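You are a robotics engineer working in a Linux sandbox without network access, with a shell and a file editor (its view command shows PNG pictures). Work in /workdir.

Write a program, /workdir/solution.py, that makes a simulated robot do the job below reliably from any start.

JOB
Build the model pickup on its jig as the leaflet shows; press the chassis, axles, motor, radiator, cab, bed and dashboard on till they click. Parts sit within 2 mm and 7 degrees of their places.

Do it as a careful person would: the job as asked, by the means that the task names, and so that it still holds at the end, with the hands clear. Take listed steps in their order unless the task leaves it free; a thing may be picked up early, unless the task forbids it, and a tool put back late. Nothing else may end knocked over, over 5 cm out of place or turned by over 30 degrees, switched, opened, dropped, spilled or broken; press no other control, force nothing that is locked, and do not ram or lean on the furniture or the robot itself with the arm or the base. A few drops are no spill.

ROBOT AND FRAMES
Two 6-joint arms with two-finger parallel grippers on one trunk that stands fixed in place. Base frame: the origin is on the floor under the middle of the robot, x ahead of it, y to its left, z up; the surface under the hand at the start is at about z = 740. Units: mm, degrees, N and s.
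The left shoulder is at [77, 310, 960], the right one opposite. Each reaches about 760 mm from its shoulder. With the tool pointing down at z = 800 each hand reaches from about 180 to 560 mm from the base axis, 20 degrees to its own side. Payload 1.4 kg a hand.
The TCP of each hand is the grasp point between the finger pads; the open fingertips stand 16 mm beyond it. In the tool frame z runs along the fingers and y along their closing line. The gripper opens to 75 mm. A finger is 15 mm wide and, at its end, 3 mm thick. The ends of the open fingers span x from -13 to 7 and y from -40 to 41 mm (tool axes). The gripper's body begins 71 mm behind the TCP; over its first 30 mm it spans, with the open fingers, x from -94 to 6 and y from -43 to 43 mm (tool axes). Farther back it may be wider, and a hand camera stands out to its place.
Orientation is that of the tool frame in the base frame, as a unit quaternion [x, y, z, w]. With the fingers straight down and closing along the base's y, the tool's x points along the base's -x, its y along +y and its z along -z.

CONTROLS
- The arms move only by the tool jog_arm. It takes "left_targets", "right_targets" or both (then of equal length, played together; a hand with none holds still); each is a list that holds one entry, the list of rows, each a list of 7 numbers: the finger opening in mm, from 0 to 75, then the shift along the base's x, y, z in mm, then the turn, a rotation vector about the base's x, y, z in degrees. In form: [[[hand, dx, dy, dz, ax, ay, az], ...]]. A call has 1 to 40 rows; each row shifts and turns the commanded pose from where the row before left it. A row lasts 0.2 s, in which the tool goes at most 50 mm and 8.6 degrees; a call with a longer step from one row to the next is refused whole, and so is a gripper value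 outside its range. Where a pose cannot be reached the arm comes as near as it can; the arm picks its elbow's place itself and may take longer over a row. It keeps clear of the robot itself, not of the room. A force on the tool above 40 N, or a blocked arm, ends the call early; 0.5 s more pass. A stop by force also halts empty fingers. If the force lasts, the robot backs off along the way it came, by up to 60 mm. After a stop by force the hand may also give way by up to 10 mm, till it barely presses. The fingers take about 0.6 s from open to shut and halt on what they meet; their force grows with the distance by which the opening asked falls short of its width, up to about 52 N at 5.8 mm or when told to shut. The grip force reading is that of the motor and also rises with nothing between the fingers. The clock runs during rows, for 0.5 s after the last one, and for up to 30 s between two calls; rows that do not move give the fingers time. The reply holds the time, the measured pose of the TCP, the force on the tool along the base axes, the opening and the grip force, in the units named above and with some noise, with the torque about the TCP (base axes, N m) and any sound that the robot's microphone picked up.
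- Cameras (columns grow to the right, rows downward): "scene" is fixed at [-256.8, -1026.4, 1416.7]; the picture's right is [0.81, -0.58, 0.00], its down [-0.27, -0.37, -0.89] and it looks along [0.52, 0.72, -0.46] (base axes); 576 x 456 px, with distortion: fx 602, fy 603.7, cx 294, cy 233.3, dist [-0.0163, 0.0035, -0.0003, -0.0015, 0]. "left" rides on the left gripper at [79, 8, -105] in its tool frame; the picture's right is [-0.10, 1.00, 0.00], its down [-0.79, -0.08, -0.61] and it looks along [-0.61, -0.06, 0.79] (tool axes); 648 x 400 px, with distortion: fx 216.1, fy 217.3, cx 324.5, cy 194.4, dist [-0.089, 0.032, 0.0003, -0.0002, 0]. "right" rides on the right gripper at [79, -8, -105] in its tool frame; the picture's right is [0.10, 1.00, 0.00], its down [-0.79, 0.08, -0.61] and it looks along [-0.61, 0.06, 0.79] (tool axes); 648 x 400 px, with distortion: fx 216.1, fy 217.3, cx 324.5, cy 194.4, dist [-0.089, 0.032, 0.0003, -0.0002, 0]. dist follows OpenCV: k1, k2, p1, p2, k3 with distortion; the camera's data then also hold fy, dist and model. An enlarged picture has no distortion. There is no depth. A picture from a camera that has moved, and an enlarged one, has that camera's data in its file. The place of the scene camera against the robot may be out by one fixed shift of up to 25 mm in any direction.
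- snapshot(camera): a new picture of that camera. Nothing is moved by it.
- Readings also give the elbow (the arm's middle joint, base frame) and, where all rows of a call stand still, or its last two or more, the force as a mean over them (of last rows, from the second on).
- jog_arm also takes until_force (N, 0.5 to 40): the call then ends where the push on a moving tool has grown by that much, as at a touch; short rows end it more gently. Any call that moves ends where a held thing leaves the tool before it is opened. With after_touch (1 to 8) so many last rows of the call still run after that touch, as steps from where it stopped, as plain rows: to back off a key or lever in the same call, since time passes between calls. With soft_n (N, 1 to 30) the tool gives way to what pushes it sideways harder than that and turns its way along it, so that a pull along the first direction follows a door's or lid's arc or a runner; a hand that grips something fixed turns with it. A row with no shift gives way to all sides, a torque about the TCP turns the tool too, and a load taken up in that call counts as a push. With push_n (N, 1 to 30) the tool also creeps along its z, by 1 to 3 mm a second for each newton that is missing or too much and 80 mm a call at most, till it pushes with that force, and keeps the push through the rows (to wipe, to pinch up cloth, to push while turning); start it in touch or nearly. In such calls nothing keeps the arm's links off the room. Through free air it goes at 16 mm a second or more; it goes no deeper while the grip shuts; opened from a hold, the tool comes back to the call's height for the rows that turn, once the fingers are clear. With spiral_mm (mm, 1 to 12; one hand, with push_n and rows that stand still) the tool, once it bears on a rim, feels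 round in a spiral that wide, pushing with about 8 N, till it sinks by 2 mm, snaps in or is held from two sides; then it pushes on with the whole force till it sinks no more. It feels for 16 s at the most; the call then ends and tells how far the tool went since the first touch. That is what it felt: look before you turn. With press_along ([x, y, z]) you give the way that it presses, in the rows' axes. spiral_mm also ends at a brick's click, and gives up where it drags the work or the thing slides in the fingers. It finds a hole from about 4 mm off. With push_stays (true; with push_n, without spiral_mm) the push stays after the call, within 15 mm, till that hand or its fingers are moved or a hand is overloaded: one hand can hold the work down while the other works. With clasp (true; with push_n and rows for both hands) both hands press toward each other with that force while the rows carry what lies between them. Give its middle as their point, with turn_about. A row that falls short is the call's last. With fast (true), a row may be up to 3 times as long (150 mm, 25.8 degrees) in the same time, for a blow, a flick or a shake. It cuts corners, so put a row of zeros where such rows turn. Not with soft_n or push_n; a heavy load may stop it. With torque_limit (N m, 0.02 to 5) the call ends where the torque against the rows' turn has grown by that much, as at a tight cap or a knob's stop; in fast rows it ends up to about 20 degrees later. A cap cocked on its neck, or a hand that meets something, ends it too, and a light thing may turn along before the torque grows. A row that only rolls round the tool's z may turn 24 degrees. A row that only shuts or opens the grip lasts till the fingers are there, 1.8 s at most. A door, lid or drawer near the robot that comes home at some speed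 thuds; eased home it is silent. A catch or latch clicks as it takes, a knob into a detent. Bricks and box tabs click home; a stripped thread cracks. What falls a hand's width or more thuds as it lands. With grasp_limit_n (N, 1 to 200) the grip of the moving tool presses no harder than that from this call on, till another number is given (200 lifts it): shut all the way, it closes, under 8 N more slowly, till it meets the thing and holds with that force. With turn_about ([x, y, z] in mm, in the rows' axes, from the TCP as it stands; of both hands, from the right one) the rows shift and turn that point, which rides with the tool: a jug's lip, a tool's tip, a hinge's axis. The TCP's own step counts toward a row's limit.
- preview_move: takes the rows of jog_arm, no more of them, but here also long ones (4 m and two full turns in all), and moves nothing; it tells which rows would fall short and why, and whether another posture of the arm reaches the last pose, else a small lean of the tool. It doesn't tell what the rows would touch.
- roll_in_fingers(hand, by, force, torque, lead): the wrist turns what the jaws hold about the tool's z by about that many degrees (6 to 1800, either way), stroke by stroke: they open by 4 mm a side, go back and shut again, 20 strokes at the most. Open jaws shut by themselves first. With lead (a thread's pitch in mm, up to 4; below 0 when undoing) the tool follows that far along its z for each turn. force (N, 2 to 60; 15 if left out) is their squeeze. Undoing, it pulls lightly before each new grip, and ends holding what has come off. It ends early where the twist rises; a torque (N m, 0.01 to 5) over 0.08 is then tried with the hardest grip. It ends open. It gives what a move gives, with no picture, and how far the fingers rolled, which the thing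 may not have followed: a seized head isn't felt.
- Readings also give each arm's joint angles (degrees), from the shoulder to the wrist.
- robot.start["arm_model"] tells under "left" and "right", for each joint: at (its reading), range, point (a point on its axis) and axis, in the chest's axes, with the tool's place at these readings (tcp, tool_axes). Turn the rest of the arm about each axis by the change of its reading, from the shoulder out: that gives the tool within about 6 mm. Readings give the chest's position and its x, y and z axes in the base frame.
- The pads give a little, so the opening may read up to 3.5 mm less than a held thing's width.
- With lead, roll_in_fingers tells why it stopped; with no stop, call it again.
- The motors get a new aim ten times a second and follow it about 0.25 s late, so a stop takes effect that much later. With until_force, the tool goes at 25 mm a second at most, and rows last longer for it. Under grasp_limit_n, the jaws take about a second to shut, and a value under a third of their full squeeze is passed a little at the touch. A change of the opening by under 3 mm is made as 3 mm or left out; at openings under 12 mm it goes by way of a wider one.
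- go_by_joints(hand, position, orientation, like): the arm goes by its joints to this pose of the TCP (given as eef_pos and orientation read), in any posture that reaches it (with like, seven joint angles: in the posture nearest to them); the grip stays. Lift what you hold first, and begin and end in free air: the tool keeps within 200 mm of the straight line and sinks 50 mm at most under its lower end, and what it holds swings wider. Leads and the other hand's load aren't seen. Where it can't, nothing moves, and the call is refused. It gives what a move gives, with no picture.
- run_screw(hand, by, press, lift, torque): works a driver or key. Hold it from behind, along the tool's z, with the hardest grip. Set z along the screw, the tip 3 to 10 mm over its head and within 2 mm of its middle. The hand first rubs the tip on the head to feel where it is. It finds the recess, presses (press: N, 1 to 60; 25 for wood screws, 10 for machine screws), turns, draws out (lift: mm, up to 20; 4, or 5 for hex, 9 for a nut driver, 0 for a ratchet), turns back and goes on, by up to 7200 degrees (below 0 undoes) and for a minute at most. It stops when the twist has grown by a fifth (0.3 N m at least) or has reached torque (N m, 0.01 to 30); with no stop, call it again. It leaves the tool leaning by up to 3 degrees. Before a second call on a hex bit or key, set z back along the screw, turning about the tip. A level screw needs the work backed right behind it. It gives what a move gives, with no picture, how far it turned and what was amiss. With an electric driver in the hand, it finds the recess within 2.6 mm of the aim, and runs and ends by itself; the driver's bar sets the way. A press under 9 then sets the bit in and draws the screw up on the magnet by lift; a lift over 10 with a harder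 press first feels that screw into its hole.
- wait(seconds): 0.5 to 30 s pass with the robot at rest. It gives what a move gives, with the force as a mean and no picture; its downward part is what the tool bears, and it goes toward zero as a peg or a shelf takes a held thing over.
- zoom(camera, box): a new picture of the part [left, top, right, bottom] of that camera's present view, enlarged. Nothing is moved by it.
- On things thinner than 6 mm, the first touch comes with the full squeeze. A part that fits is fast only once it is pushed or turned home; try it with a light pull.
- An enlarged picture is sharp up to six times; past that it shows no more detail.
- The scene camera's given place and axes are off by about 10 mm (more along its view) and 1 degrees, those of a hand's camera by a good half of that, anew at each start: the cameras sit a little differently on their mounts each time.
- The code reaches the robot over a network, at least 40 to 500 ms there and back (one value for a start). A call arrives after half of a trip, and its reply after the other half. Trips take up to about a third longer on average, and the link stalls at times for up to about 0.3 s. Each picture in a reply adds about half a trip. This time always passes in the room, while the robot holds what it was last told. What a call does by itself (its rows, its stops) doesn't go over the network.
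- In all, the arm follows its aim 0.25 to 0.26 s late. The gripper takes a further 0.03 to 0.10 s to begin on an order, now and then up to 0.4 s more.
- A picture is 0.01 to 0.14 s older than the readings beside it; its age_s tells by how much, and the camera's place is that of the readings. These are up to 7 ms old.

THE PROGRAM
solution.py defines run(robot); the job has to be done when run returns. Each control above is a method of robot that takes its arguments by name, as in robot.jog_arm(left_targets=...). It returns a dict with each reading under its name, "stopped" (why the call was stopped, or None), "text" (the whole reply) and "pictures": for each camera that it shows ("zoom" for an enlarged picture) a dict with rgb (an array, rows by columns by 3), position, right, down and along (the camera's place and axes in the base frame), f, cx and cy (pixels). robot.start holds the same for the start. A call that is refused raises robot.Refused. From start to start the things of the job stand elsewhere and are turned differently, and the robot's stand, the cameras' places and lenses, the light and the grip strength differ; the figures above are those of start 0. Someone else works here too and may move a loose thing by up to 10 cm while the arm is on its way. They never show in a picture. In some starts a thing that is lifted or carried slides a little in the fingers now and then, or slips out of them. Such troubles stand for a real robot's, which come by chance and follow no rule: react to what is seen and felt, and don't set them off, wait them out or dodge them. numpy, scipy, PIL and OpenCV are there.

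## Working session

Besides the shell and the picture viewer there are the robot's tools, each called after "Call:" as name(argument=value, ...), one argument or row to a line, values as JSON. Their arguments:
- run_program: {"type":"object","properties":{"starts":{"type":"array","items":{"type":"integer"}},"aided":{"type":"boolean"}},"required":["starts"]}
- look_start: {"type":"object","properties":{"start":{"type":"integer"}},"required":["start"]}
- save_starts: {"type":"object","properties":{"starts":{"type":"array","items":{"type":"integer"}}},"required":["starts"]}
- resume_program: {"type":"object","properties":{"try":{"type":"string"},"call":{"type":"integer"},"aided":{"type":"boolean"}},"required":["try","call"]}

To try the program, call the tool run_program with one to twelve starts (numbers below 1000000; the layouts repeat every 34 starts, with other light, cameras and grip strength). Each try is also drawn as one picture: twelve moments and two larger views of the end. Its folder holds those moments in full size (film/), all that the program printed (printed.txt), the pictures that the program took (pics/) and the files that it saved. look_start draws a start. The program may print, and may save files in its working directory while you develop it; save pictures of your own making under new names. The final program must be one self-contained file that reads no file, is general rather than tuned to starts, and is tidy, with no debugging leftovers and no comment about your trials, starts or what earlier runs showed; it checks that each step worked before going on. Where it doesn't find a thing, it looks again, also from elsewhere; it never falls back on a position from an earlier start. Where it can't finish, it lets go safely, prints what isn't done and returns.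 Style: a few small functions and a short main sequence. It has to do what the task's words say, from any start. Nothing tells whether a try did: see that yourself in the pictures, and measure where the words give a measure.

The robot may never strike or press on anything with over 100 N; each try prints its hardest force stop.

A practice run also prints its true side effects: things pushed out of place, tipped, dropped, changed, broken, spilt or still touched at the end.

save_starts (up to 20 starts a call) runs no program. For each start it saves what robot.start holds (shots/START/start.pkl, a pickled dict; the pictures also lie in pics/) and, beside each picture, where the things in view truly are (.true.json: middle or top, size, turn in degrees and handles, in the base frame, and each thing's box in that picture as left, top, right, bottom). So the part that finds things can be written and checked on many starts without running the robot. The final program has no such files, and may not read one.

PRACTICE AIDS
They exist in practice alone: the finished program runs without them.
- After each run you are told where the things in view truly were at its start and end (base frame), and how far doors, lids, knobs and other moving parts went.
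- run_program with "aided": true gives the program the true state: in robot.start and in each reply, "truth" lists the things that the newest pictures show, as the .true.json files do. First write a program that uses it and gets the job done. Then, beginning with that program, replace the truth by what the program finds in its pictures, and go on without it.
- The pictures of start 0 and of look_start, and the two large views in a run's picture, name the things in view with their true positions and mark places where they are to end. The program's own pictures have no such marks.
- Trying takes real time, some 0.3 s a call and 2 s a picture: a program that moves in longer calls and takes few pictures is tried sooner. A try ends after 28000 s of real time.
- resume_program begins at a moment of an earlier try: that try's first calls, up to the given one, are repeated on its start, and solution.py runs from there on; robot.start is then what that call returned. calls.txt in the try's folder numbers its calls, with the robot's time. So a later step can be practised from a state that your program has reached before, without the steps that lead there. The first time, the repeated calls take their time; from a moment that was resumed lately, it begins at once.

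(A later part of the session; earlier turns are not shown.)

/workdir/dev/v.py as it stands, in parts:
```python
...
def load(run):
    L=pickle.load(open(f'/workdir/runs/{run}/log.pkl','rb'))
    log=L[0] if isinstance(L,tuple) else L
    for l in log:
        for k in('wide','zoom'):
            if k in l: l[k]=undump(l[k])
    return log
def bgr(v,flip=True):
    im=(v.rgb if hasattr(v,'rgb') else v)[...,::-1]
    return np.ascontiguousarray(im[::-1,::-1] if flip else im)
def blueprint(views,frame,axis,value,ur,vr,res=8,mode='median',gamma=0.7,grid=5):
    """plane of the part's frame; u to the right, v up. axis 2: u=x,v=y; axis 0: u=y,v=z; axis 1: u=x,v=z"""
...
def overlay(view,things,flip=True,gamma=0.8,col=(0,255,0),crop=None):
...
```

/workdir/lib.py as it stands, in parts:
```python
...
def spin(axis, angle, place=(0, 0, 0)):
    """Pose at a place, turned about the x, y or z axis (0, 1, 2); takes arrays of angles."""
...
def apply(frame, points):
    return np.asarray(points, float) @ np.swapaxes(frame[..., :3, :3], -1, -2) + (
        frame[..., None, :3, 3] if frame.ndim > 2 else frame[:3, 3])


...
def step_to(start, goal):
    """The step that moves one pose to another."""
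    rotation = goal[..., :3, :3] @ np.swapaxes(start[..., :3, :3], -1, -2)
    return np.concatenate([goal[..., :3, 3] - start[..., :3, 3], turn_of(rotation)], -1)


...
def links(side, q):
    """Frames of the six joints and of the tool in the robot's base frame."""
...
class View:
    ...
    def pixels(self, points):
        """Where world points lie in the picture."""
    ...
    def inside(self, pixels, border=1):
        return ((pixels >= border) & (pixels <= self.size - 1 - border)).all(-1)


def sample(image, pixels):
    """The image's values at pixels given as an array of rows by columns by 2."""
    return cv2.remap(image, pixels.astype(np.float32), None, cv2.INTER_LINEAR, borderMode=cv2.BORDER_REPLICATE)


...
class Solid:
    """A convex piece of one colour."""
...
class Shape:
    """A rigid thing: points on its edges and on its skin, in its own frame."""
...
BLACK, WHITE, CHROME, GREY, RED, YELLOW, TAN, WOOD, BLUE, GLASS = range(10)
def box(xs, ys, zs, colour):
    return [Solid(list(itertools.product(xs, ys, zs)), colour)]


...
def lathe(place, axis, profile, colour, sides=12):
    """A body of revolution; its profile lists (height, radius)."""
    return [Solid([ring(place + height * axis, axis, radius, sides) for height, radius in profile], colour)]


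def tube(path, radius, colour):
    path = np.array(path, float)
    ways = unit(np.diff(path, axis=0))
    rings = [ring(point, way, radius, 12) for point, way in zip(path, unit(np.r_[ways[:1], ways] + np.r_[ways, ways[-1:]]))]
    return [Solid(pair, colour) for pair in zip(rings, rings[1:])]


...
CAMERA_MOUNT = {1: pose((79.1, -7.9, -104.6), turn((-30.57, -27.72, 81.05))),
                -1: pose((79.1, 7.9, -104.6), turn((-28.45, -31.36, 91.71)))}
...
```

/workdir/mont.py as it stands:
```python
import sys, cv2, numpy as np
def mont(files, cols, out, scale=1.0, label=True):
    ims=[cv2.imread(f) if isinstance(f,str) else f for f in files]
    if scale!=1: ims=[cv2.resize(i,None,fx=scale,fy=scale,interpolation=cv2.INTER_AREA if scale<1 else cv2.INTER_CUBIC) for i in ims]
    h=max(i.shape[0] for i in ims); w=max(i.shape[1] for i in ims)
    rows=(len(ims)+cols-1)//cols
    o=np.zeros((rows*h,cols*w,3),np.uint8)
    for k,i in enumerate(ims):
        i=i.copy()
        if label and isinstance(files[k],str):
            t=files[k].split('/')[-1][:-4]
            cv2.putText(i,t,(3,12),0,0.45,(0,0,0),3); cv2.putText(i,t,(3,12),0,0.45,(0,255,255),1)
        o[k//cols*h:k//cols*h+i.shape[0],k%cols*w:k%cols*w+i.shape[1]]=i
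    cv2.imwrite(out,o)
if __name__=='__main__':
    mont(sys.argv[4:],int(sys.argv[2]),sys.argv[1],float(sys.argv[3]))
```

```bash
cd /workdir/dev && export OMP_NUM_THREADS=1 OPENBLAS_NUM_THREADS=1 && cat > an1.py <<'E'
from v import *
L=pickle.load(open('/workdir/runs/010_start0/log.pkl','rb'))
q0=L[0]['cmd'];T0=links(1,q0)[-1];t=L[0]['t']
for j in (0,1,5):
    for l in [l for l in L if l['tag']=='j%d'%j]:
        print(j,'%.2f'%(l['cmd'][j]-q0[j]),l['q']-l['cmd'],step_to(links(1,l['cmd'])[-1],links(1,l['q'])[-1]),'%.2f'%(l['t']-t));t=l['t']
E
python an1.py; head -c 1500 ../runs/010_start0/printed.txt
```

```text
0 0.15 [-0.29 -0.3   0.13 -0.04 -0.19 -0.05] [ 0.38 -1.15  1.2   0.24 -0.15 -0.25] 1.50
0 0.30 [-0.37 -0.31  0.12 -0.02 -0.19 -0.08] [ 0.49 -1.6   1.3   0.24 -0.15 -0.29] 1.10
0 0.45 [-0.36 -0.31  0.15 -0.05 -0.19 -0.04] [ 0.41 -1.56  1.2   0.25 -0.15 -0.33] 1.00
0 0.60 [-0.32 -0.33  0.22 -0.21 -0.19  0.01] [ 0.63 -1.21  1.    0.28 -0.26 -0.34] 1.10
0 0.90 [-0.23 -0.39  0.33 -0.38 -0.19 -0.07] [ 0.67 -0.72  0.8   0.31 -0.37 -0.16] 1.10
0 1.20 [-0.19 -0.3   0.26 -0.06  0.03  0.05] [-0.38 -1.33  0.8  -0.   -0.1  -0.24] 1.00
0 1.05 [-0.11 -0.38  0.35 -0.17 -0.08 -0.02] [-0.4  -0.58  0.9   0.14 -0.18 -0.09] 1.10
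0 0.90 [-0.03 -0.33  0.29 -0.17 -0.08  0.02] [-0.33 -0.02  0.8   0.14 -0.18 -0.05] 1.00
0 0.75 [-0.03 -0.35  0.35 -0.21 -0.08 -0.13] [-0.45 -0.17  0.7   0.14 -0.18  0.1 ] 1.10
0 0.60 [ 0.07 -0.35  0.35 -0.21 -0.08 -0.18] [-0.57  0.39  0.7   0.14 -0.18  0.25] 1.00
0 0.45 [ 0.1  -0.33  0.32 -0.2   0.03 -0.05] [-0.49  0.34  0.7   0.03 -0.21  0.15] 1.10
0 0.30 [ 0.22 -0.33  0.3  -0.18  0.03 -0.08] [-0.61  1.    0.8   0.03 -0.21  0.3 ] 1.00
0 0.15 [ 0.15 -0.3   0.29 -0.2   0.03 -0.07] [-0.42  0.65  0.6   0.02 -0.21  0.23] 1.10
0 0.00 [-0.08 -0.32  0.3  -0.19 -0.08 -0.09] [-0.24 -0.39  0.7   0.13 -0.18  0.01] 1.00
0 -0.30 [ 0.13 -0.31  0.31 -0.21  0.04 -0.07] [-0.45  0.52  0.6   0.02 -0.21  0.2 ] 1.10
0 -0.60 [ 0.05 -0.3   0.29 -0.2   0.04 -0.09] [-0.26  0.04  0.6   0.02 -0.21  0.14] 1.00
0 -0.45 [-0.1  -0.3   0.33 -0.24  0.04 -0.09] [-0.16 -0.82  0.5   0.02 -0.21 -0.01] 1.10
0 -0.30 [-0.28 -0.25  0.18 -0.03  0.04 -0.12] [ 0.05 -1.88  0.8  -0.01 -0.1  -0.16] 1.10
0 -0.15 [-0.27 -0.26  0.25 -0.09  0.03 -0.07] [-0.15 -1.84  0.6  -0.01 -0.1  -0.2 ] 1.00
0 0.00 [-0.31 -0.26  0.23 -0.06  0.03 -0.1 ] [-0.04 -2.09  0.7  -0.01 -0.1  -0.21] 1.00
0 0.15 [-0.31 -0.28  0.3  -0.22  0.04 -0.17] [ 0.28 -2.05  0.5   0.02 -0.21 -0.14] 1.10
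0 0.30 [-0.23 -0.31  0.3  -0.21 -0.08 -0.05] [-0.01 -1.2   0.6   0.13 -0.18 -0.18] 1.00
0 0.00 [-0.14 -0.26  0.23 -0.18 -0.08 -0.27] [ 0.16 -0.79  0.6   0.13 -0.18  0.12] 1.10
1 0.15 [-0.14 -0.41  0.23 -0.18 -0.08 -0.27] [ 0.53 -0.69  1.42  0.17 -0.32  0.12] 1.00
1 0.30 [-0.13 -0.08 -0.03  0.29 -0.09 -0.14] [-0.61 -0.79  0.75  0.04  0.2   0.01] 1.10
1 0.45 [-0.12 -0.31  0.15 -0.16 -0.08 -0.24] [ 0.66 -0.48  1.08  0.17 -0.28  0.12] 1.00
1 0.60 [-0.07 -0.4   0.35 -0.3   0.03 -0.19] [ 0.22 -0.58  0.91  0.07 -0.34  0.12] 1.10
1 0.90 [ 0.03 -0.31  0.16  0.07 -0.09 -0.24] [-0.53  0.13  1.25  0.12 -0.05  0.26] 1.10
1 1.20 [-0.21 -0.57  0.19 -0.22 -0.09 -0.34] [ 1.52 -0.86  2.4   0.26 -0.56  0.12] 1.00
1 1.05 [-0.07 -0.39  0.15 -0.11  0.02 -0.19] [ 0.64 -0.47  1.58  0.08 -0.33  0.12] 1.10
1 0.90 [ 0.07 -0.21 -0.01  0.14 -0.09 -0.31] [-0.03  0.43  1.25  0.12 -0.05  0.37] 1.00
1 0.75 [-0.09 -0.14  0.16 -0.18  0.02 -0.21] [ 0.3  -0.68  0.13  0.02 -0.15  0.12] 1.10
1 0.60 [-0.07  0.01  0.16 -0.06  0.02 -0.19] [-0.58 -0.78 -0.59 -0.05  0.1   0.12] 1.10
1 0.45 [-0.1   0.15 -0.03  0.02  0.02 -0.23] [-0.04 -0.88 -0.72 -0.06  0.13  0.12] 1.00
1 0.30 [-0.26  0.26  0.02 -0.11 -0.32 -0.28] [-0.11 -0.89 -1.65  0.26  0.25  0.01] 1.00
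1 0.15 [ 0.05  0.17  0.18 -0.25 -0.09 -0.22] [-0.57  0.21 -1.68  0.06  0.12  0.26] 1.30
1 0.00 [-0.16  0.37  0.13 -0.03 -0.2  -0.29] [-1.44 -0.99 -2.5   0.07  0.51  0.12] 1.00
1 -0.30 [-0.05  0.44  0.23 -0.24 -0.08 -0.17] [-1.45 -0.59 -3.37 -0.04  0.44  0.12] 1.10
1 -0.60 [-0.14  0.55  0.06  0.02 -0.2  -0.26] [-1.56 -0.89 -3.23  0.02  0.65  0.12] 1.00
1 -0.45 [-0.12  0.45 -0.06  0.08 -0.2  -0.25] [-0.91 -0.59 -2.3   0.06  0.5   0.12] 1.10
1 -0.30 [-0.16  0.22  0.03 -0.04 -0.19 -0.28] [-0.35 -0.69 -1.37  0.13  0.25  0.12] 1.10
1 -0.15 [-0.14  0.07  0.36 -0.27 -0.2  -0.26] [-1.2  -0.79 -1.73  0.15  0.22  0.12] 1.00
1 0.00 [-0.18 -0.07  0.31  0.   -0.2  -0.31] [-1.54 -1.19 -0.6   0.13  0.29  0.12] 1.10
1 0.15 [ 0.01 -0.16  0.25 -0.1  -0.2  -0.26] [-0.77  0.21  0.02  0.2   0.04  0.26] 1.00
1 0.30 [-0.13 -0.4   0.48 -0.36 -0.2  -0.25] [-0.41 -0.49  0.45  0.27 -0.22  0.12] 1.00
1 0.00 [-0.15 -0.12  0.46 -0.2  -0.2  -0.28] [-1.54 -0.99 -0.9   0.16  0.18  0.12] 1.10
5 0.30 [-0.12  0.02  0.21  0.02  0.03 -0.32] [-1.12 -1.39 -0.7  -0.09  0.24  0.2 ] 74.50
5 0.60 [-0.23  0.02  0.17 -0.06 -0.2  -0.48] [-0.51 -1.3  -0.7   0.16  0.18  0.25] 1.10
5 0.90 [-0.04 -0.1   0.34  0.01 -0.09 -0.26] [-1.8  -0.7  -0.5   0.02  0.27  0.22] 1.00
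5 1.20 [-0.08 -0.18  0.44 -0.13 -0.2  -0.6 ] [-1.59 -0.8  -0.5   0.16  0.19  0.52] 1.10
5 1.80 [-0.13 -0.12  0.28  0.1  -0.21 -0.53] [-1.57 -1.01 -0.1   0.14  0.3   0.39] 1.00
5 2.40 [-0.15 -0.02  0.22  0.06 -0.1  -0.31] [-1.26 -1.22 -0.5   0.03  0.27  0.16] 1.10
5 2.10 [-0.09 -0.11  0.34 -0.09 -0.1  -0.07] [-1.36 -0.72 -0.5   0.06  0.16 -0.03] 1.00
5 1.80 [-0.19 -0.04  0.07 -0.01 -0.09 -0.12] [-0.07 -1.01 -0.    0.08  0.05 -0.08] 1.20
5 1.50 [-0.07 -0.05  0.08 -0.01 -0.09 -0.06] [-0.28 -0.31 -0.    0.08  0.05 -0.02] 1.00
5 1.20 [-0.08 -0.07  0.12 -0.03 -0.09  0.23] [-0.49 -0.2  -0.    0.08  0.04 -0.32] 1.10
5 0.90 [-0.1  -0.06  0.2  -0.01 -0.09  0.29] [-1.1  -0.4  -0.3   0.05  0.15 -0.39] 1.00
5 0.60 [-0.14 -0.02  0.14  0.02 -0.09  0.19] [-0.81 -0.7  -0.3   0.05  0.15 -0.33] 1.10
5 0.30 [-0.09 -0.13  0.27 -0.12 -0.09  0.32] [-0.92 -0.29 -0.2   0.07  0.04 -0.41] 1.00
5 0.00 [-0.19 -0.09  0.15 -0.04 -0.08  0.02] [-0.34 -0.99 -0.    0.07  0.04 -0.21] 1.10
5 -0.60 [ 0.03  0.03  0.07  0.14 -0.08  0.15] [-1.27  0.21 -0.31  0.01  0.26 -0.11] 1.00
5 -1.20 [-0.13  0.01  0.04  0.09 -0.08  0.  ] [-0.5  -0.69 -0.11  0.04  0.15 -0.13] 1.00
5 -0.90 [ 0.01  0.    0.07  0.06 -0.19 -0.16] [-0.78  0.31 -0.21  0.15  0.18  0.17] 1.10
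5 -0.60 [-0.11 -0.16  0.29 -0.11 -0.08 -0.47] [-0.67 -0.99 -0.11  0.07  0.04  0.36] 1.00
5 -0.30 [-0.13 -0.16  0.29 -0.11 -0.08 -0.46] [-0.65 -1.09 -0.1   0.07  0.04  0.33] 1.10
5 0.00 [ 0.04 -0.14  0.23 -0.07 -0.08 -0.45] [-0.74 -0.09 -0.    0.08  0.04  0.49] 1.00
5 0.30 [-0.15 -0.09  0.17 -0.07 -0.08 -0.58] [-0.22 -1.19 -0.1   0.08  0.04  0.42] 1.10
5 0.60 [ 0.01 -0.05  0.16  0.03 -0.09 -0.61] [-0.81 -0.4  -0.2   0.05  0.16  0.61] 1.00
5 0.00 [-0.09 -0.13  0.3  -0.15 -0.08 -0.1 ] [-0.84 -0.59 -0.3   0.07  0.04  0.01] 1.10
{'right_eef_pos': [388.2, -220.2, 819.3], 'right_orientation': [-0.249, 0.969, 0.0, 0.0], 'right_ft_force': [1.4, 0.5, 0.7], 'right_mean force': [0.33, -0.04, 1.27], 'right_wrist_torque': [-0.01, 0.02, -0.03], 'right_finger_gap': 75.0, 'right_gripper_force': 0.1, 'right_joint angles': [15.4, 32.2, 0.0, 101.0, 46.8, 90.0, -13.4], 'right_elbow': [215.0, -257.0, 1183.1], "right joints allow a turn about the tool's z of": [140.0, -100.0]}
```

```bash
cd /workdir/dev && export OMP_NUM_THREADS=1 OPENBLAS_NUM_THREADS=1 && cat > an2.py <<'E'
from v import *
ims=[]
for run in ('009_start11','009_start16'):
    L=load(run);V=[l['wide'] for l in L if l['tag']=='survey']
    print([tuple(v.camera[:3,3].round().astype(int).tolist()) for v in V])
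    ims.append(blueprint(V,spin(2,-90),2,8,(-420,400),(-40,400),res=1.2,grid=100,gamma=.8))
    ims.append(np.hstack([cv2.resize(bgr(V[0],False),(492,304)),cv2.resize(bgr(V[3],False),(492,304))]))
cv2.imwrite('../m.png',np.vstack([i[:,:984] for i in ims]))
E
python an2.py
```

```text
[(8, -214, 348), (57, -393, 315), (5, -99, 291), (43, -197, 256), (138, -182, 268), (46, 16, 220), (129, -327, 208), (81, -200, 283), (-1, 196, 341), (47, 372, 316), (-10, 78, 298), (31, 170, 260), (125, 147, 273), (32, -49, 232), (126, 301, 214), (69, 181, 275)]
[(57, -217, 339), (104, -395, 307), (47, -103, 290), (91, -200, 254), (182, -173, 260), (88, 16, 222), (175, -321, 203), (127, -204, 272), (56, 204, 339), (110, 376, 309), (38, 87, 291), (89, 184, 259), (188, 144, 265), (77, -38, 228), (186, 295, 205), (124, 189, 268)]
```

View /workdir/m.png

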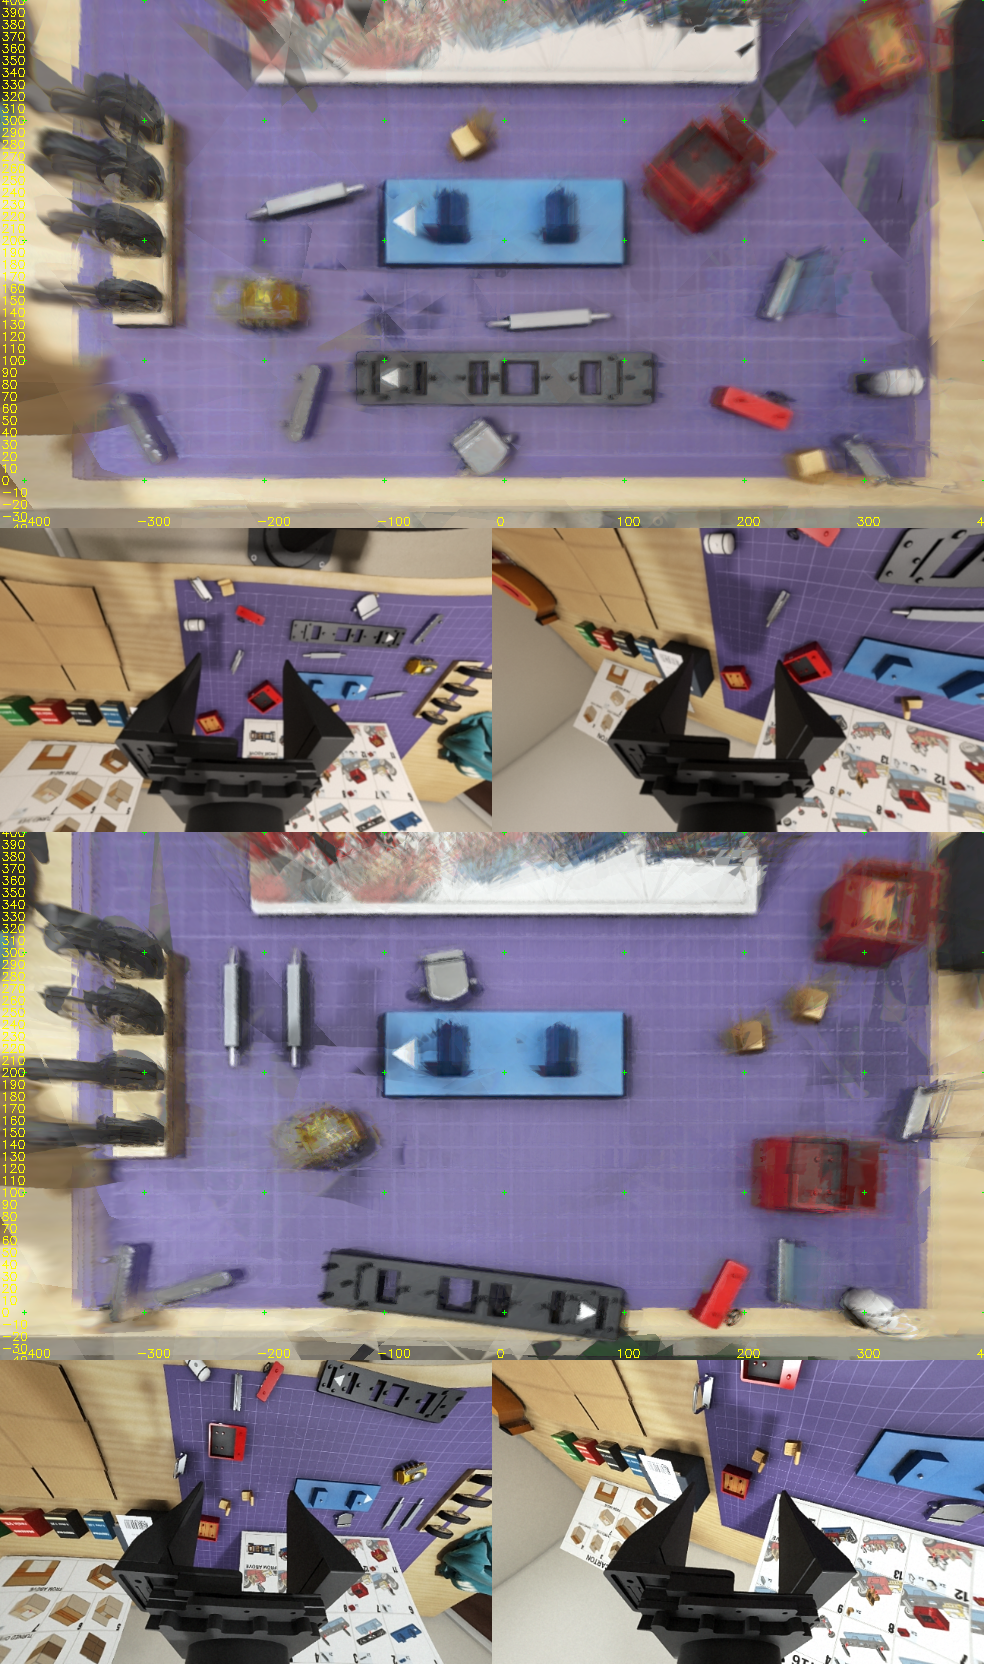

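```bash
cd /workdir/dev && python - <<'E'
import json,glob,numpy as np
for s in range(20):
    T={}
    for f in glob.glob(f'/workdir/shots/{s}/pics/*.true.json'):
        d=json.load(open(f));d=d if isinstance(d,list) else d.get('things',d)
        for t in d: T[(t['name'],tuple(np.round(t['centre'][:2])))]=t
    W=sorted(t['centre'] for t in T.values() if 'wheel' in t['name'])
    off=np.array([285,301,27])-np.array(W[-1]) if W else 0
    o=np.array([np.round((off[0]+237)/50)*50-237,np.round((off[1]-90)/50)*50+90,-746])
    print(s,len(W),off.round(),' '.join('%s(%d,%d,%d)'%(t['name'].split()[-1][:4],*(np.array(t['centre'])+o)) for t in T.values() if 'wheel' not in t['name']))
print(next(iter(T.values())))
E
```

```text
0 4 [-237.   90. -746.] bump(15,357,8) bump(114,148,8) seat(13,-81,17) seat(-12,-152,15) wind(155,-259,15) bar(182,-347,23) tank(103,-378,10) chas(86,0,8) axle(201,191,5) axle(378,270,5) moto(35,254,19) shel(11,22,7)
1 4 [-287.   40. -746.] bump(305,371,6) bump(59,270,8) seat(5,-86,17) seat(63,-214,17) wind(196,-192,15) bar(112,-284,23) tank(101,-351,14) chas(86,0,8) axle(136,196,5) axle(254,243,5) moto(10,69,19) shel(12,149,7)
2 4 [-337.  -10. -746.] bump(194,381,5) bump(92,177,8) seat(38,-118,17) seat(358,-256,17) wind(86,-250,15) bar(-16,-166,17) tank(316,-343,14) chas(117,-4,8) axle(70,58,5) axle(365,252,5) moto(-5,41,18) shel(216,122,7)
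3 4 [-287.   90. -746.] bump(40,318,8) bump(49,238,8) seat(191,-263,17) seat(143,-106,17) wind(59,-176,15) bar(254,-328,23) tank(342,-308,14) chas(3,48,8) axle(317,247,5) axle(285,99,5) moto(108,-37,19) shel(103,103,7)
4 4 [-287.   90. -746.] bump(-23,212,2) bump(146,150,8) seat(4,27,17) seat(70,-156,17) wind(166,-188,15) bar(183,-380,17) tank(50,-373,8) chas(86,0,8) axle(256,175,5) axle(34,147,5) moto(164,233,19) shel(78,184,7)
5 4 [-287.   90. -746.] bump(10,310,8) bump(16,111,8) seat(303,-90,17) seat(147,-257,17) wind(2,-204,15) bar(17,-344,23) tank(20,-282,14) chas(129,-31,8) axle(292,50,5) axle(32,232,5) moto(272,201,19) shel(83,195,7)
6 4 [-237.  -60. -746.] bump(15,332,8) bump(59,270,8) seat(138,113,17) seat(308,66,17) wind(146,10,15) bar(216,-304,23) tank(361,-282,14) chas(86,0,8) axle(268,162,5) axle(156,184,5) moto(27,113,19) shel(-9,19,5)
7 4 [-337.   40. -746.] bump(-12,277,5) bump(13,75,8) seat(157,41,17) seat(251,-187,17) wind(-28,-142,-3) bar(128,-303,23) tank(4,-322,14) chas(86,0,8) axle(219,161,5) axle(256,239,5) moto(141,237,19) shel(97,168,7)
8 4 [-287.  -10. -746.] bump(62,352,8) bump(150,102,8) seat(-27,-61,6) seat(299,-44,17) wind(20,-248,15) bar(343,-303,23) tank(226,-340,14) chas(86,0,8) axle(295,98,5) axle(229,198,5) moto(110,203,19) shel(30,171,7)
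9 4 [-187.   90. -746.] bump(91,354,8) bump(67,229,8) seat(17,-221,17) seat(78,-196,17) wind(147,-269,15) bar(82,-350,23) tank(154,-378,8) chas(88,11,8) axle(256,175,5) axle(304,37,5) moto(146,195,19) shel(13,210,7)
10 4 [-237.   90. -746.] bump(137,382,6) bump(35,258,8) seat(140,33,17) seat(137,-115,17) wind(40,-259,15) bar(6,-289,23) tank(116,-328,14) chas(45,50,8) axle(126,230,5) axle(265,184,5) moto(157,144,19) shel(305,-41,7)
11 4 [-237.  -10. -746.] bump(45,301,8) bump(65,167,8) seat(12,-256,17) seat(284,29,17) wind(161,-234,15) bar(17,-303,23) tank(82,-321,14) chas(86,0,8) axle(135,-38,5) axle(235,165,5) moto(146,195,19) shel(27,18,7)
12 4 [-237.   40. -746.] bump(69,366,7) bump(18,260,8) seat(-6,-26,16) seat(151,-109,17) wind(5,-141,15) bar(18,-285,23) tank(169,-376,8) chas(86,0,8) axle(260,232,5) axle(288,44,5) moto(167,231,19) shel(129,-46,7)
13 4 [-287.  -10. -746.] bump(14,334,8) bump(346,266,8) seat(136,-82,17) seat(302,-54,17) wind(148,-270,15) bar(322,-290,23) tank(34,-310,14) chas(86,0,8) axle(144,202,5) axle(252,176,5) moto(7,-45,19) shel(73,221,7)
14 4 [-187.  -60. -746.] bump(201,358,8) bump(10,252,8) seat(25,-117,17) seat(150,64,17) wind(218,-216,15) bar(104,-299,23) tank(165,-289,14) chas(86,0,8) axle(308,62,5) axle(256,227,5) moto(146,195,19) shel(34,175,7)
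15 4 [-187.  -10. -746.] bump(290,378,6) bump(15,135,8) seat(279,79,17) seat(65,-197,17) wind(8,-83,15) bar(25,-320,23) tank(344,-310,14) chas(86,0,8) axle(243,172,5) axle(256,227,5) moto(373,260,19) shel(19,242,7)
16 4 [-187.  -10. -746.] bump(25,317,8) bump(21,258,8) seat(230,-203,17) seat(257,-254,17) wind(35,-235,15) bar(166,-345,23) tank(4,-298,14) chas(14,25,8) axle(256,175,5) axle(256,227,5) moto(145,144,19) shel(279,48,7)
17 4 [-187.   40. -746.] bump(126,358,8) bump(148,182,8) seat(156,-160,17) seat(143,-251,17) wind(300,-266,15) bar(233,-271,23) tank(15,-276,14) chas(86,0,8) axle(299,28,5) axle(256,227,5) moto(258,168,19) shel(188,146,7)
18 4 [-287.  140. -746.] bump(134,364,7) bump(50,228,8) seat(9,-197,17) seat(17,-153,17) wind(153,-179,15) bar(58,-327,23) tank(118,-354,14) chas(86,0,8) axle(151,177,5) axle(235,206,5) moto(5,43,19) shel(69,157,7)
19 4 [-237.   40. -746.] bump(110,381,6) bump(11,253,8) seat(195,-259,17) seat(98,-167,17) wind(118,-267,15) bar(10,-283,23) tank(83,-376,11) chas(86,0,8) axle(204,139,5) axle(313,198,5) moto(157,229,19) shel(13,84,7)
{'name': 'chrome truck bumper', 'centre': [347.0, 341.0, 752.0], 'size': [15.0, 66.0, 16.0], 'yaw': -24.0, 'tilt': 7, 'foot_top_z': [740.0, 763.0], 'box': [235, 170, 275, 184]}
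```

```bash
cd /workdir/dev && export OMP_NUM_THREADS=1 OPENBLAS_NUM_THREADS=1 && sed -n 1,60p x2.py | tail -25 && cat > an2.py <<'E'
from v import *
L=load('009_start11')
print([(l['tag'],[k for k in l]) for l in L if 'hand' in l['tag']])
E
python an2.py
```

```text
            cands=[(az,lean,sw) for az,lean,sw in[(-110,35,0),(-80,0,0),(-75,45,0),(-40,30,0),(0,45,0),(0,-10,0),(0,-35,0),(40,30,0),(75,45,0),(80,0,0),(110,35,0),(135,35,0),(-135,35,0),(90,0,40),(-90,0,-40),(90,0,-40),(-90,0,40)]]
            good=[]
            for az,lean,sw in cands:
                for dist in(150,175,200):
                    T=vantage(a,p,az,lean,dist,20,sw)
                    if safe(a,T): good.append((a.joints(T)[5],T));break
            good.sort(key=lambda g:g[0])
            for _,T in good:
                up(a,120);a.through([a.joints(moved(T,(0,0,max(0,120-T[2,3])))),a.joints(T)],rest=2)
                v=a.look();r=sz*0.55+8
                z=a.enlarge(v,p+np.r_[np.eye(3),-np.eye(3)]*[r,r,min(r,28)])
                log.append(dict(tag=n,arm=a.name,p=p,wide=dump(v),zoom=dump(z),tool=a.tool))
            print(n,len(good),end='; ')
        up(a,200);park(a)
    for op in(75,20):
        L.grip(op)
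        for yaw in(-100,-50,0,50,100):
            G=tool_down((130,70,110),yaw);up(L,200);L.through([L.joints(moved(G,(0,0,40))),L.joints(G)],rest=2);lv=L.look()
            for az,lean in((90,55),(55,50)):
                T=vantage(R,G[:3,3]+(0,0,35),az,lean,300,25)
                if not safe(R,T): print('unsafe',az);continue
                R.through([R.joints(T)],rest=2);v=R.look()
                z=R.enlarge(v,apply(L.tool,HANDPTS[:10]))
                log.append(dict(tag='hand',arm='right',wide=dump(v),zoom=dump(z),other=L.tool,gap=L.gap,own=dump(lv),mount=L.calibration.mount))
    pickle.dump((log,things),open('log.pkl','wb'))
[('hand', ['tag', 'arm', 'wide', 'zoom', 'other', 'gap', 'own', 'mount']), ('hand', ['tag', 'arm', 'wide', 'zoom', 'other', 'gap', 'own', 'mount']), ('hand', ['tag', 'arm', 'wide', 'zoom', 'other', 'gap', 'own', 'mount']), ('hand', ['tag', 'arm', 'wide', 'zoom', 'other', 'gap', 'own', 'mount']), ('hand', ['tag', 'arm', 'wide', 'zoom', 'other', 'gap', 'own', 'mount']), ('hand', ['tag', 'arm', 'wide', 'zoom', 'other', 'gap', 'own', 'mount']), ('hand', ['tag', 'arm', 'wide', 'zoom', 'other', 'gap', 'own', 'mount']), ('hand', ['tag', 'arm', 'wide', 'zoom', 'other', 'gap', 'own', 'mount']), ('hand', ['tag', 'arm', 'wide', 'zoom', 'other', 'gap', 'own', 'mount']), ('hand', ['tag', 'arm', 'wide', 'zoom', 'other', 'gap', 'own', 'mount']), ('hand', ['tag', 'arm', 'wide', 'zoom', 'other', 'gap', 'own', 'mount']), ('hand', ['tag', 'arm', 'wide', 'zoom', 'other', 'gap', 'own', 'mount']), ('hand', ['tag', 'arm', 'wide', 'zoom', 'other', 'gap', 'own', 'mount']), ('hand', ['tag', 'arm', 'wide', 'zoom', 'other', 'gap', 'own', 'mount']), ('hand', ['tag', 'arm', 'wide', 'zoom', 'other', 'gap', 'own', 'mount']), ('hand', ['tag', 'arm', 'wide', 'zoom', 'other',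 'gap', 'own', 'mount']), ('hand', ['tag', 'arm', 'wide', 'zoom', 'other', 'gap', 'own', 'mount']), ('hand', ['tag', 'arm', 'wide', 'zoom', 'other', 'gap', 'own', 'mount']), ('hand', ['tag', 'arm', 'wide', 'zoom', 'other', 'gap', 'own', 'mount']), ('hand', ['tag', 'arm', 'wide', 'zoom', 'other', 'gap', 'own', 'mount'])]
```

```bash
cd /workdir/dev && export OMP_NUM_THREADS=1 OPENBLAS_NUM_THREADS=1 && cat > hand.py <<'E'
from v import *
def finger_shape(y0=0,side=1):
    levels=[(16,-5,0,2.6),(-13,-31,0,8),(-35,-60,1.8,17),(-50,-95,3,25),(-70,-95,3,25)]
    rings=[[(x,side*(y0+y),z) for x in (back,6) for y in (inner,outer)] for z,back,inner,outer in levels]
    return [Solid(pair,BLACK) for pair in zip(rings,rings[1:])]
def body(side):
    return [*box((-94,6),(-43,43),(-88,-64),BLACK),*lathe((-44,0,0),Z,[(-166,30),(-88,30)],BLACK),*box((-85,-44),(-20,20),(-166,-88),BLACK),
       *[Solid(apply(CAMERA_MOUNT[side],s.corners),BLACK) for s in box((-20,20),(-20,20),(-25,0),BLACK)],*tube([(-15,0,-150),(85,-8*side,-120)],6,BLACK)]
if __name__=='__main__':
    L=[l for l in load('009_start11') if l['tag']=='hand'];ims=[]
    for k in (0,2,4,6,8,9):
        l=L[k];H=Shape(finger_shape(l['gap']/2,1),finger_shape(l['gap']/2,-1),body(-1))
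        im=overlay(l['wide'],[(H,l['other'])],gamma=.55,flip=True);c=(l['wide'].size-l['wide'].pixels(apply(l['other'],(-20,0,-100)))).astype(int)
        im=cv2.copyMakeBorder(im,200,200,200,200,0)[c[1]+60:c[1]+340,c[0]+70:c[0]+330];ims.append(cv2.resize(im,None,fx=2,fy=2,interpolation=cv2.INTER_CUBIC))
    mont(ims,3,'../m.png')
E
python hand.py
```

```text
(no output)
```

View /workdir/m.png

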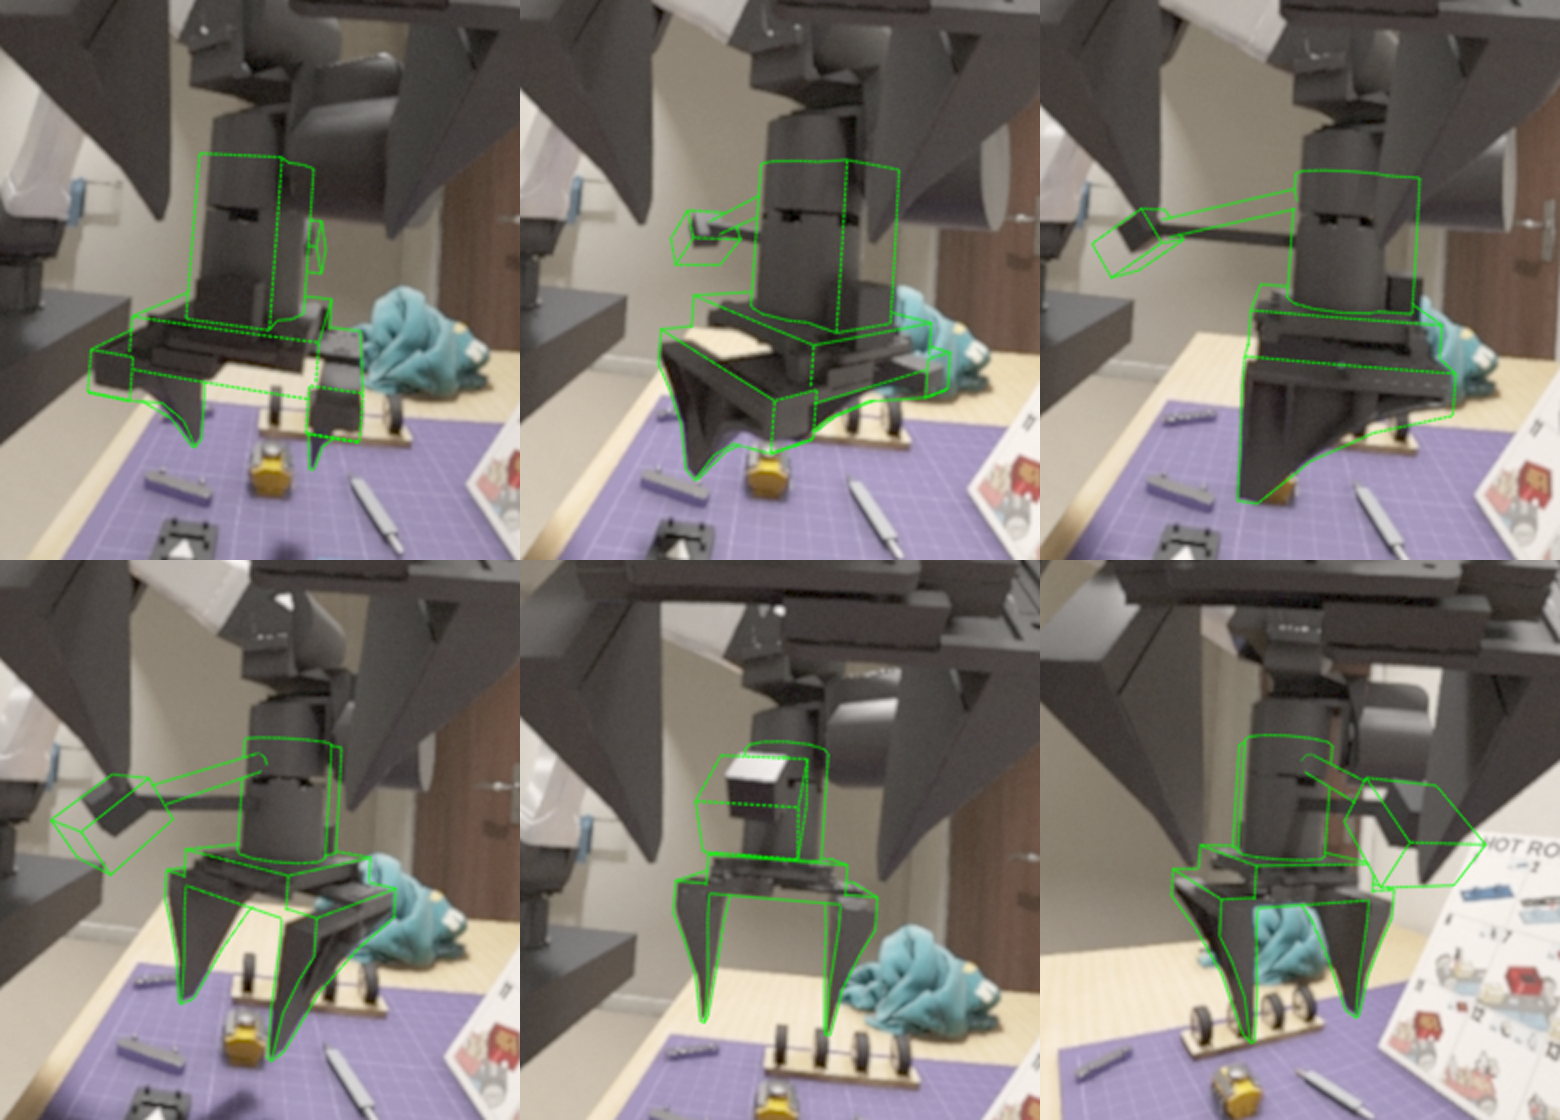

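```bash
cd /workdir/dev && export OMP_NUM_THREADS=1 OPENBLAS_NUM_THREADS=1 && cat > an2.py <<'E'
from v import *
ims=[]
for run in ('009_start11','009_start16'):
    L=load(run);V=[l['wide'] for l in L]
    F=spin(2,0,(332,0,0))@spin(1,20)
    good=[v for v in V if v.inside(v.pixels(apply(F,[(0,207,290),(0,-207,290),(0,0,290)]))).sum()>=1 and v.sure and v.pixels(apply(F,(0,0,290)))[1]<330]
    print(len(good))
    for tilt in (14,18,22):
        ims.append(blueprint(good,spin(2,0,(332,0,0))@spin(1,tilt),0,0,(-240,240),(-20,340),res=1,grid=50))
mont(ims,3,'../m.png')
E
python an2.py
```

```text
36
32
```

View /workdir/m.png

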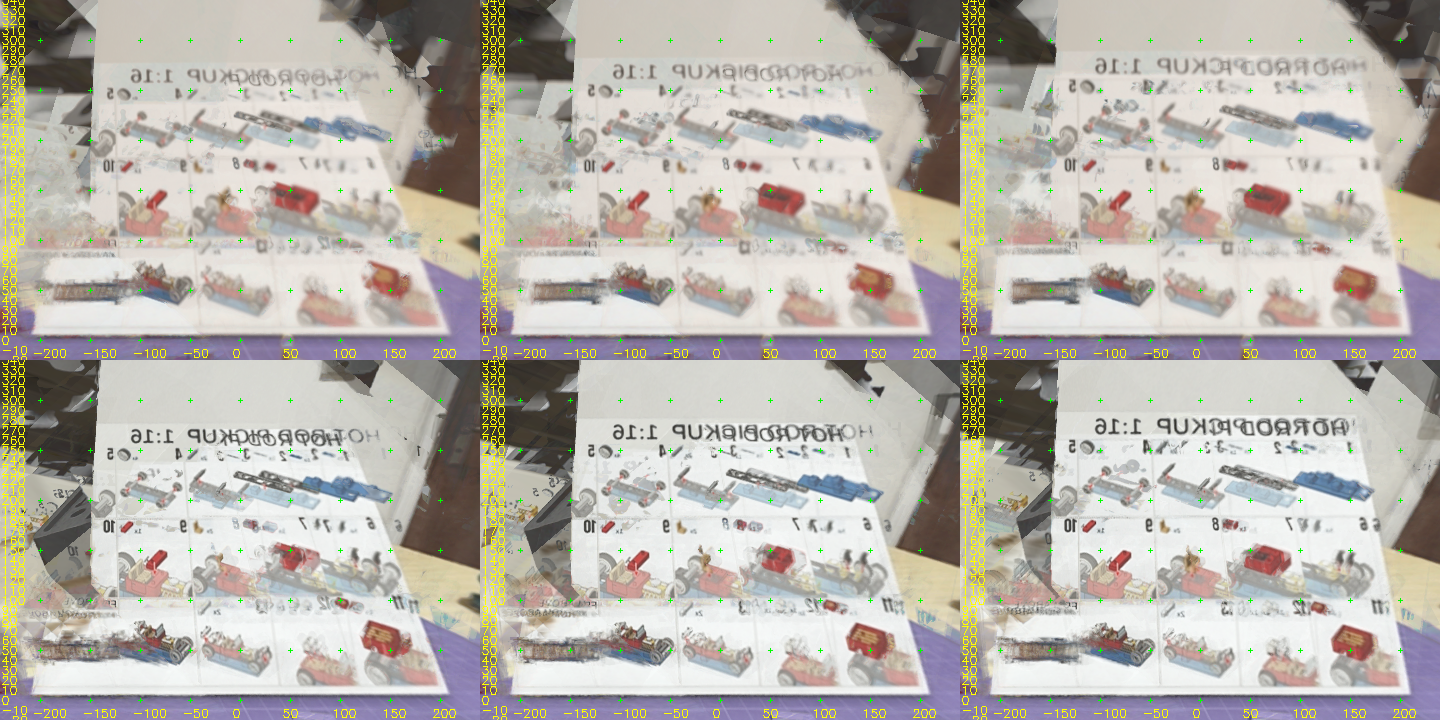

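```bash
cd /workdir/dev && export OMP_NUM_THREADS=1 OPENBLAS_NUM_THREADS=1 && cat > an2.py <<'E'
from v import *
ims=[]
for run in ('009_start11','009_start16'):
    L=load(run);V=[l['wide'] for l in L if l['wide'].sure]
    F=spin(2,0,(328,0,0))@spin(1,30)
    V=[v for v in V if v.inside(v.pixels(apply(F,(0,0,150)))) and (v.pixels(apply(F,(0,0,150)))[1]<230 or abs(v.pixels(apply(F,(0,0,150)))[0]-324)>170)]
    U,W=np.meshgrid(np.arange(-180,180,3.),np.arange(20,270,3.));P=np.stack([0*U,U,W],-1);res=[]
    for x in range(320,342,2):
        for tilt in range(24,38):
            F=spin(2,0,(x,0,0))@spin(1,tilt);Q=P@F[:3,:3].T+F[:3,3]
            m=np.mean([sample(v.rgb,v.pixels(Q)).mean(2) for v in V],0);res.append((np.abs(np.diff(m,axis=1)).mean(),x,tilt))
    print(len(V),sorted(res)[-3:]);_,x,tilt=max(res)
    ims.append(blueprint(V,spin(2,0,(x,0,0))@spin(1,tilt),0,0,(-240,240),(-20,340),res=1.5,grid=50,gamma=1.5)[:,::-1])
mont(ims,2,'../m.png')
E
python an2.py
```

```text
41 [(np.float64(6.685531123018312), 330, 31), (np.float64(6.695954804686101), 334, 29), (np.float64(7.0865630805167585), 332, 30)]
39 [(np.float64(8.951299323148062), 330, 31), (np.float64(8.988194423068373), 334, 29), (np.float64(9.50417517434324), 332, 30)]
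```

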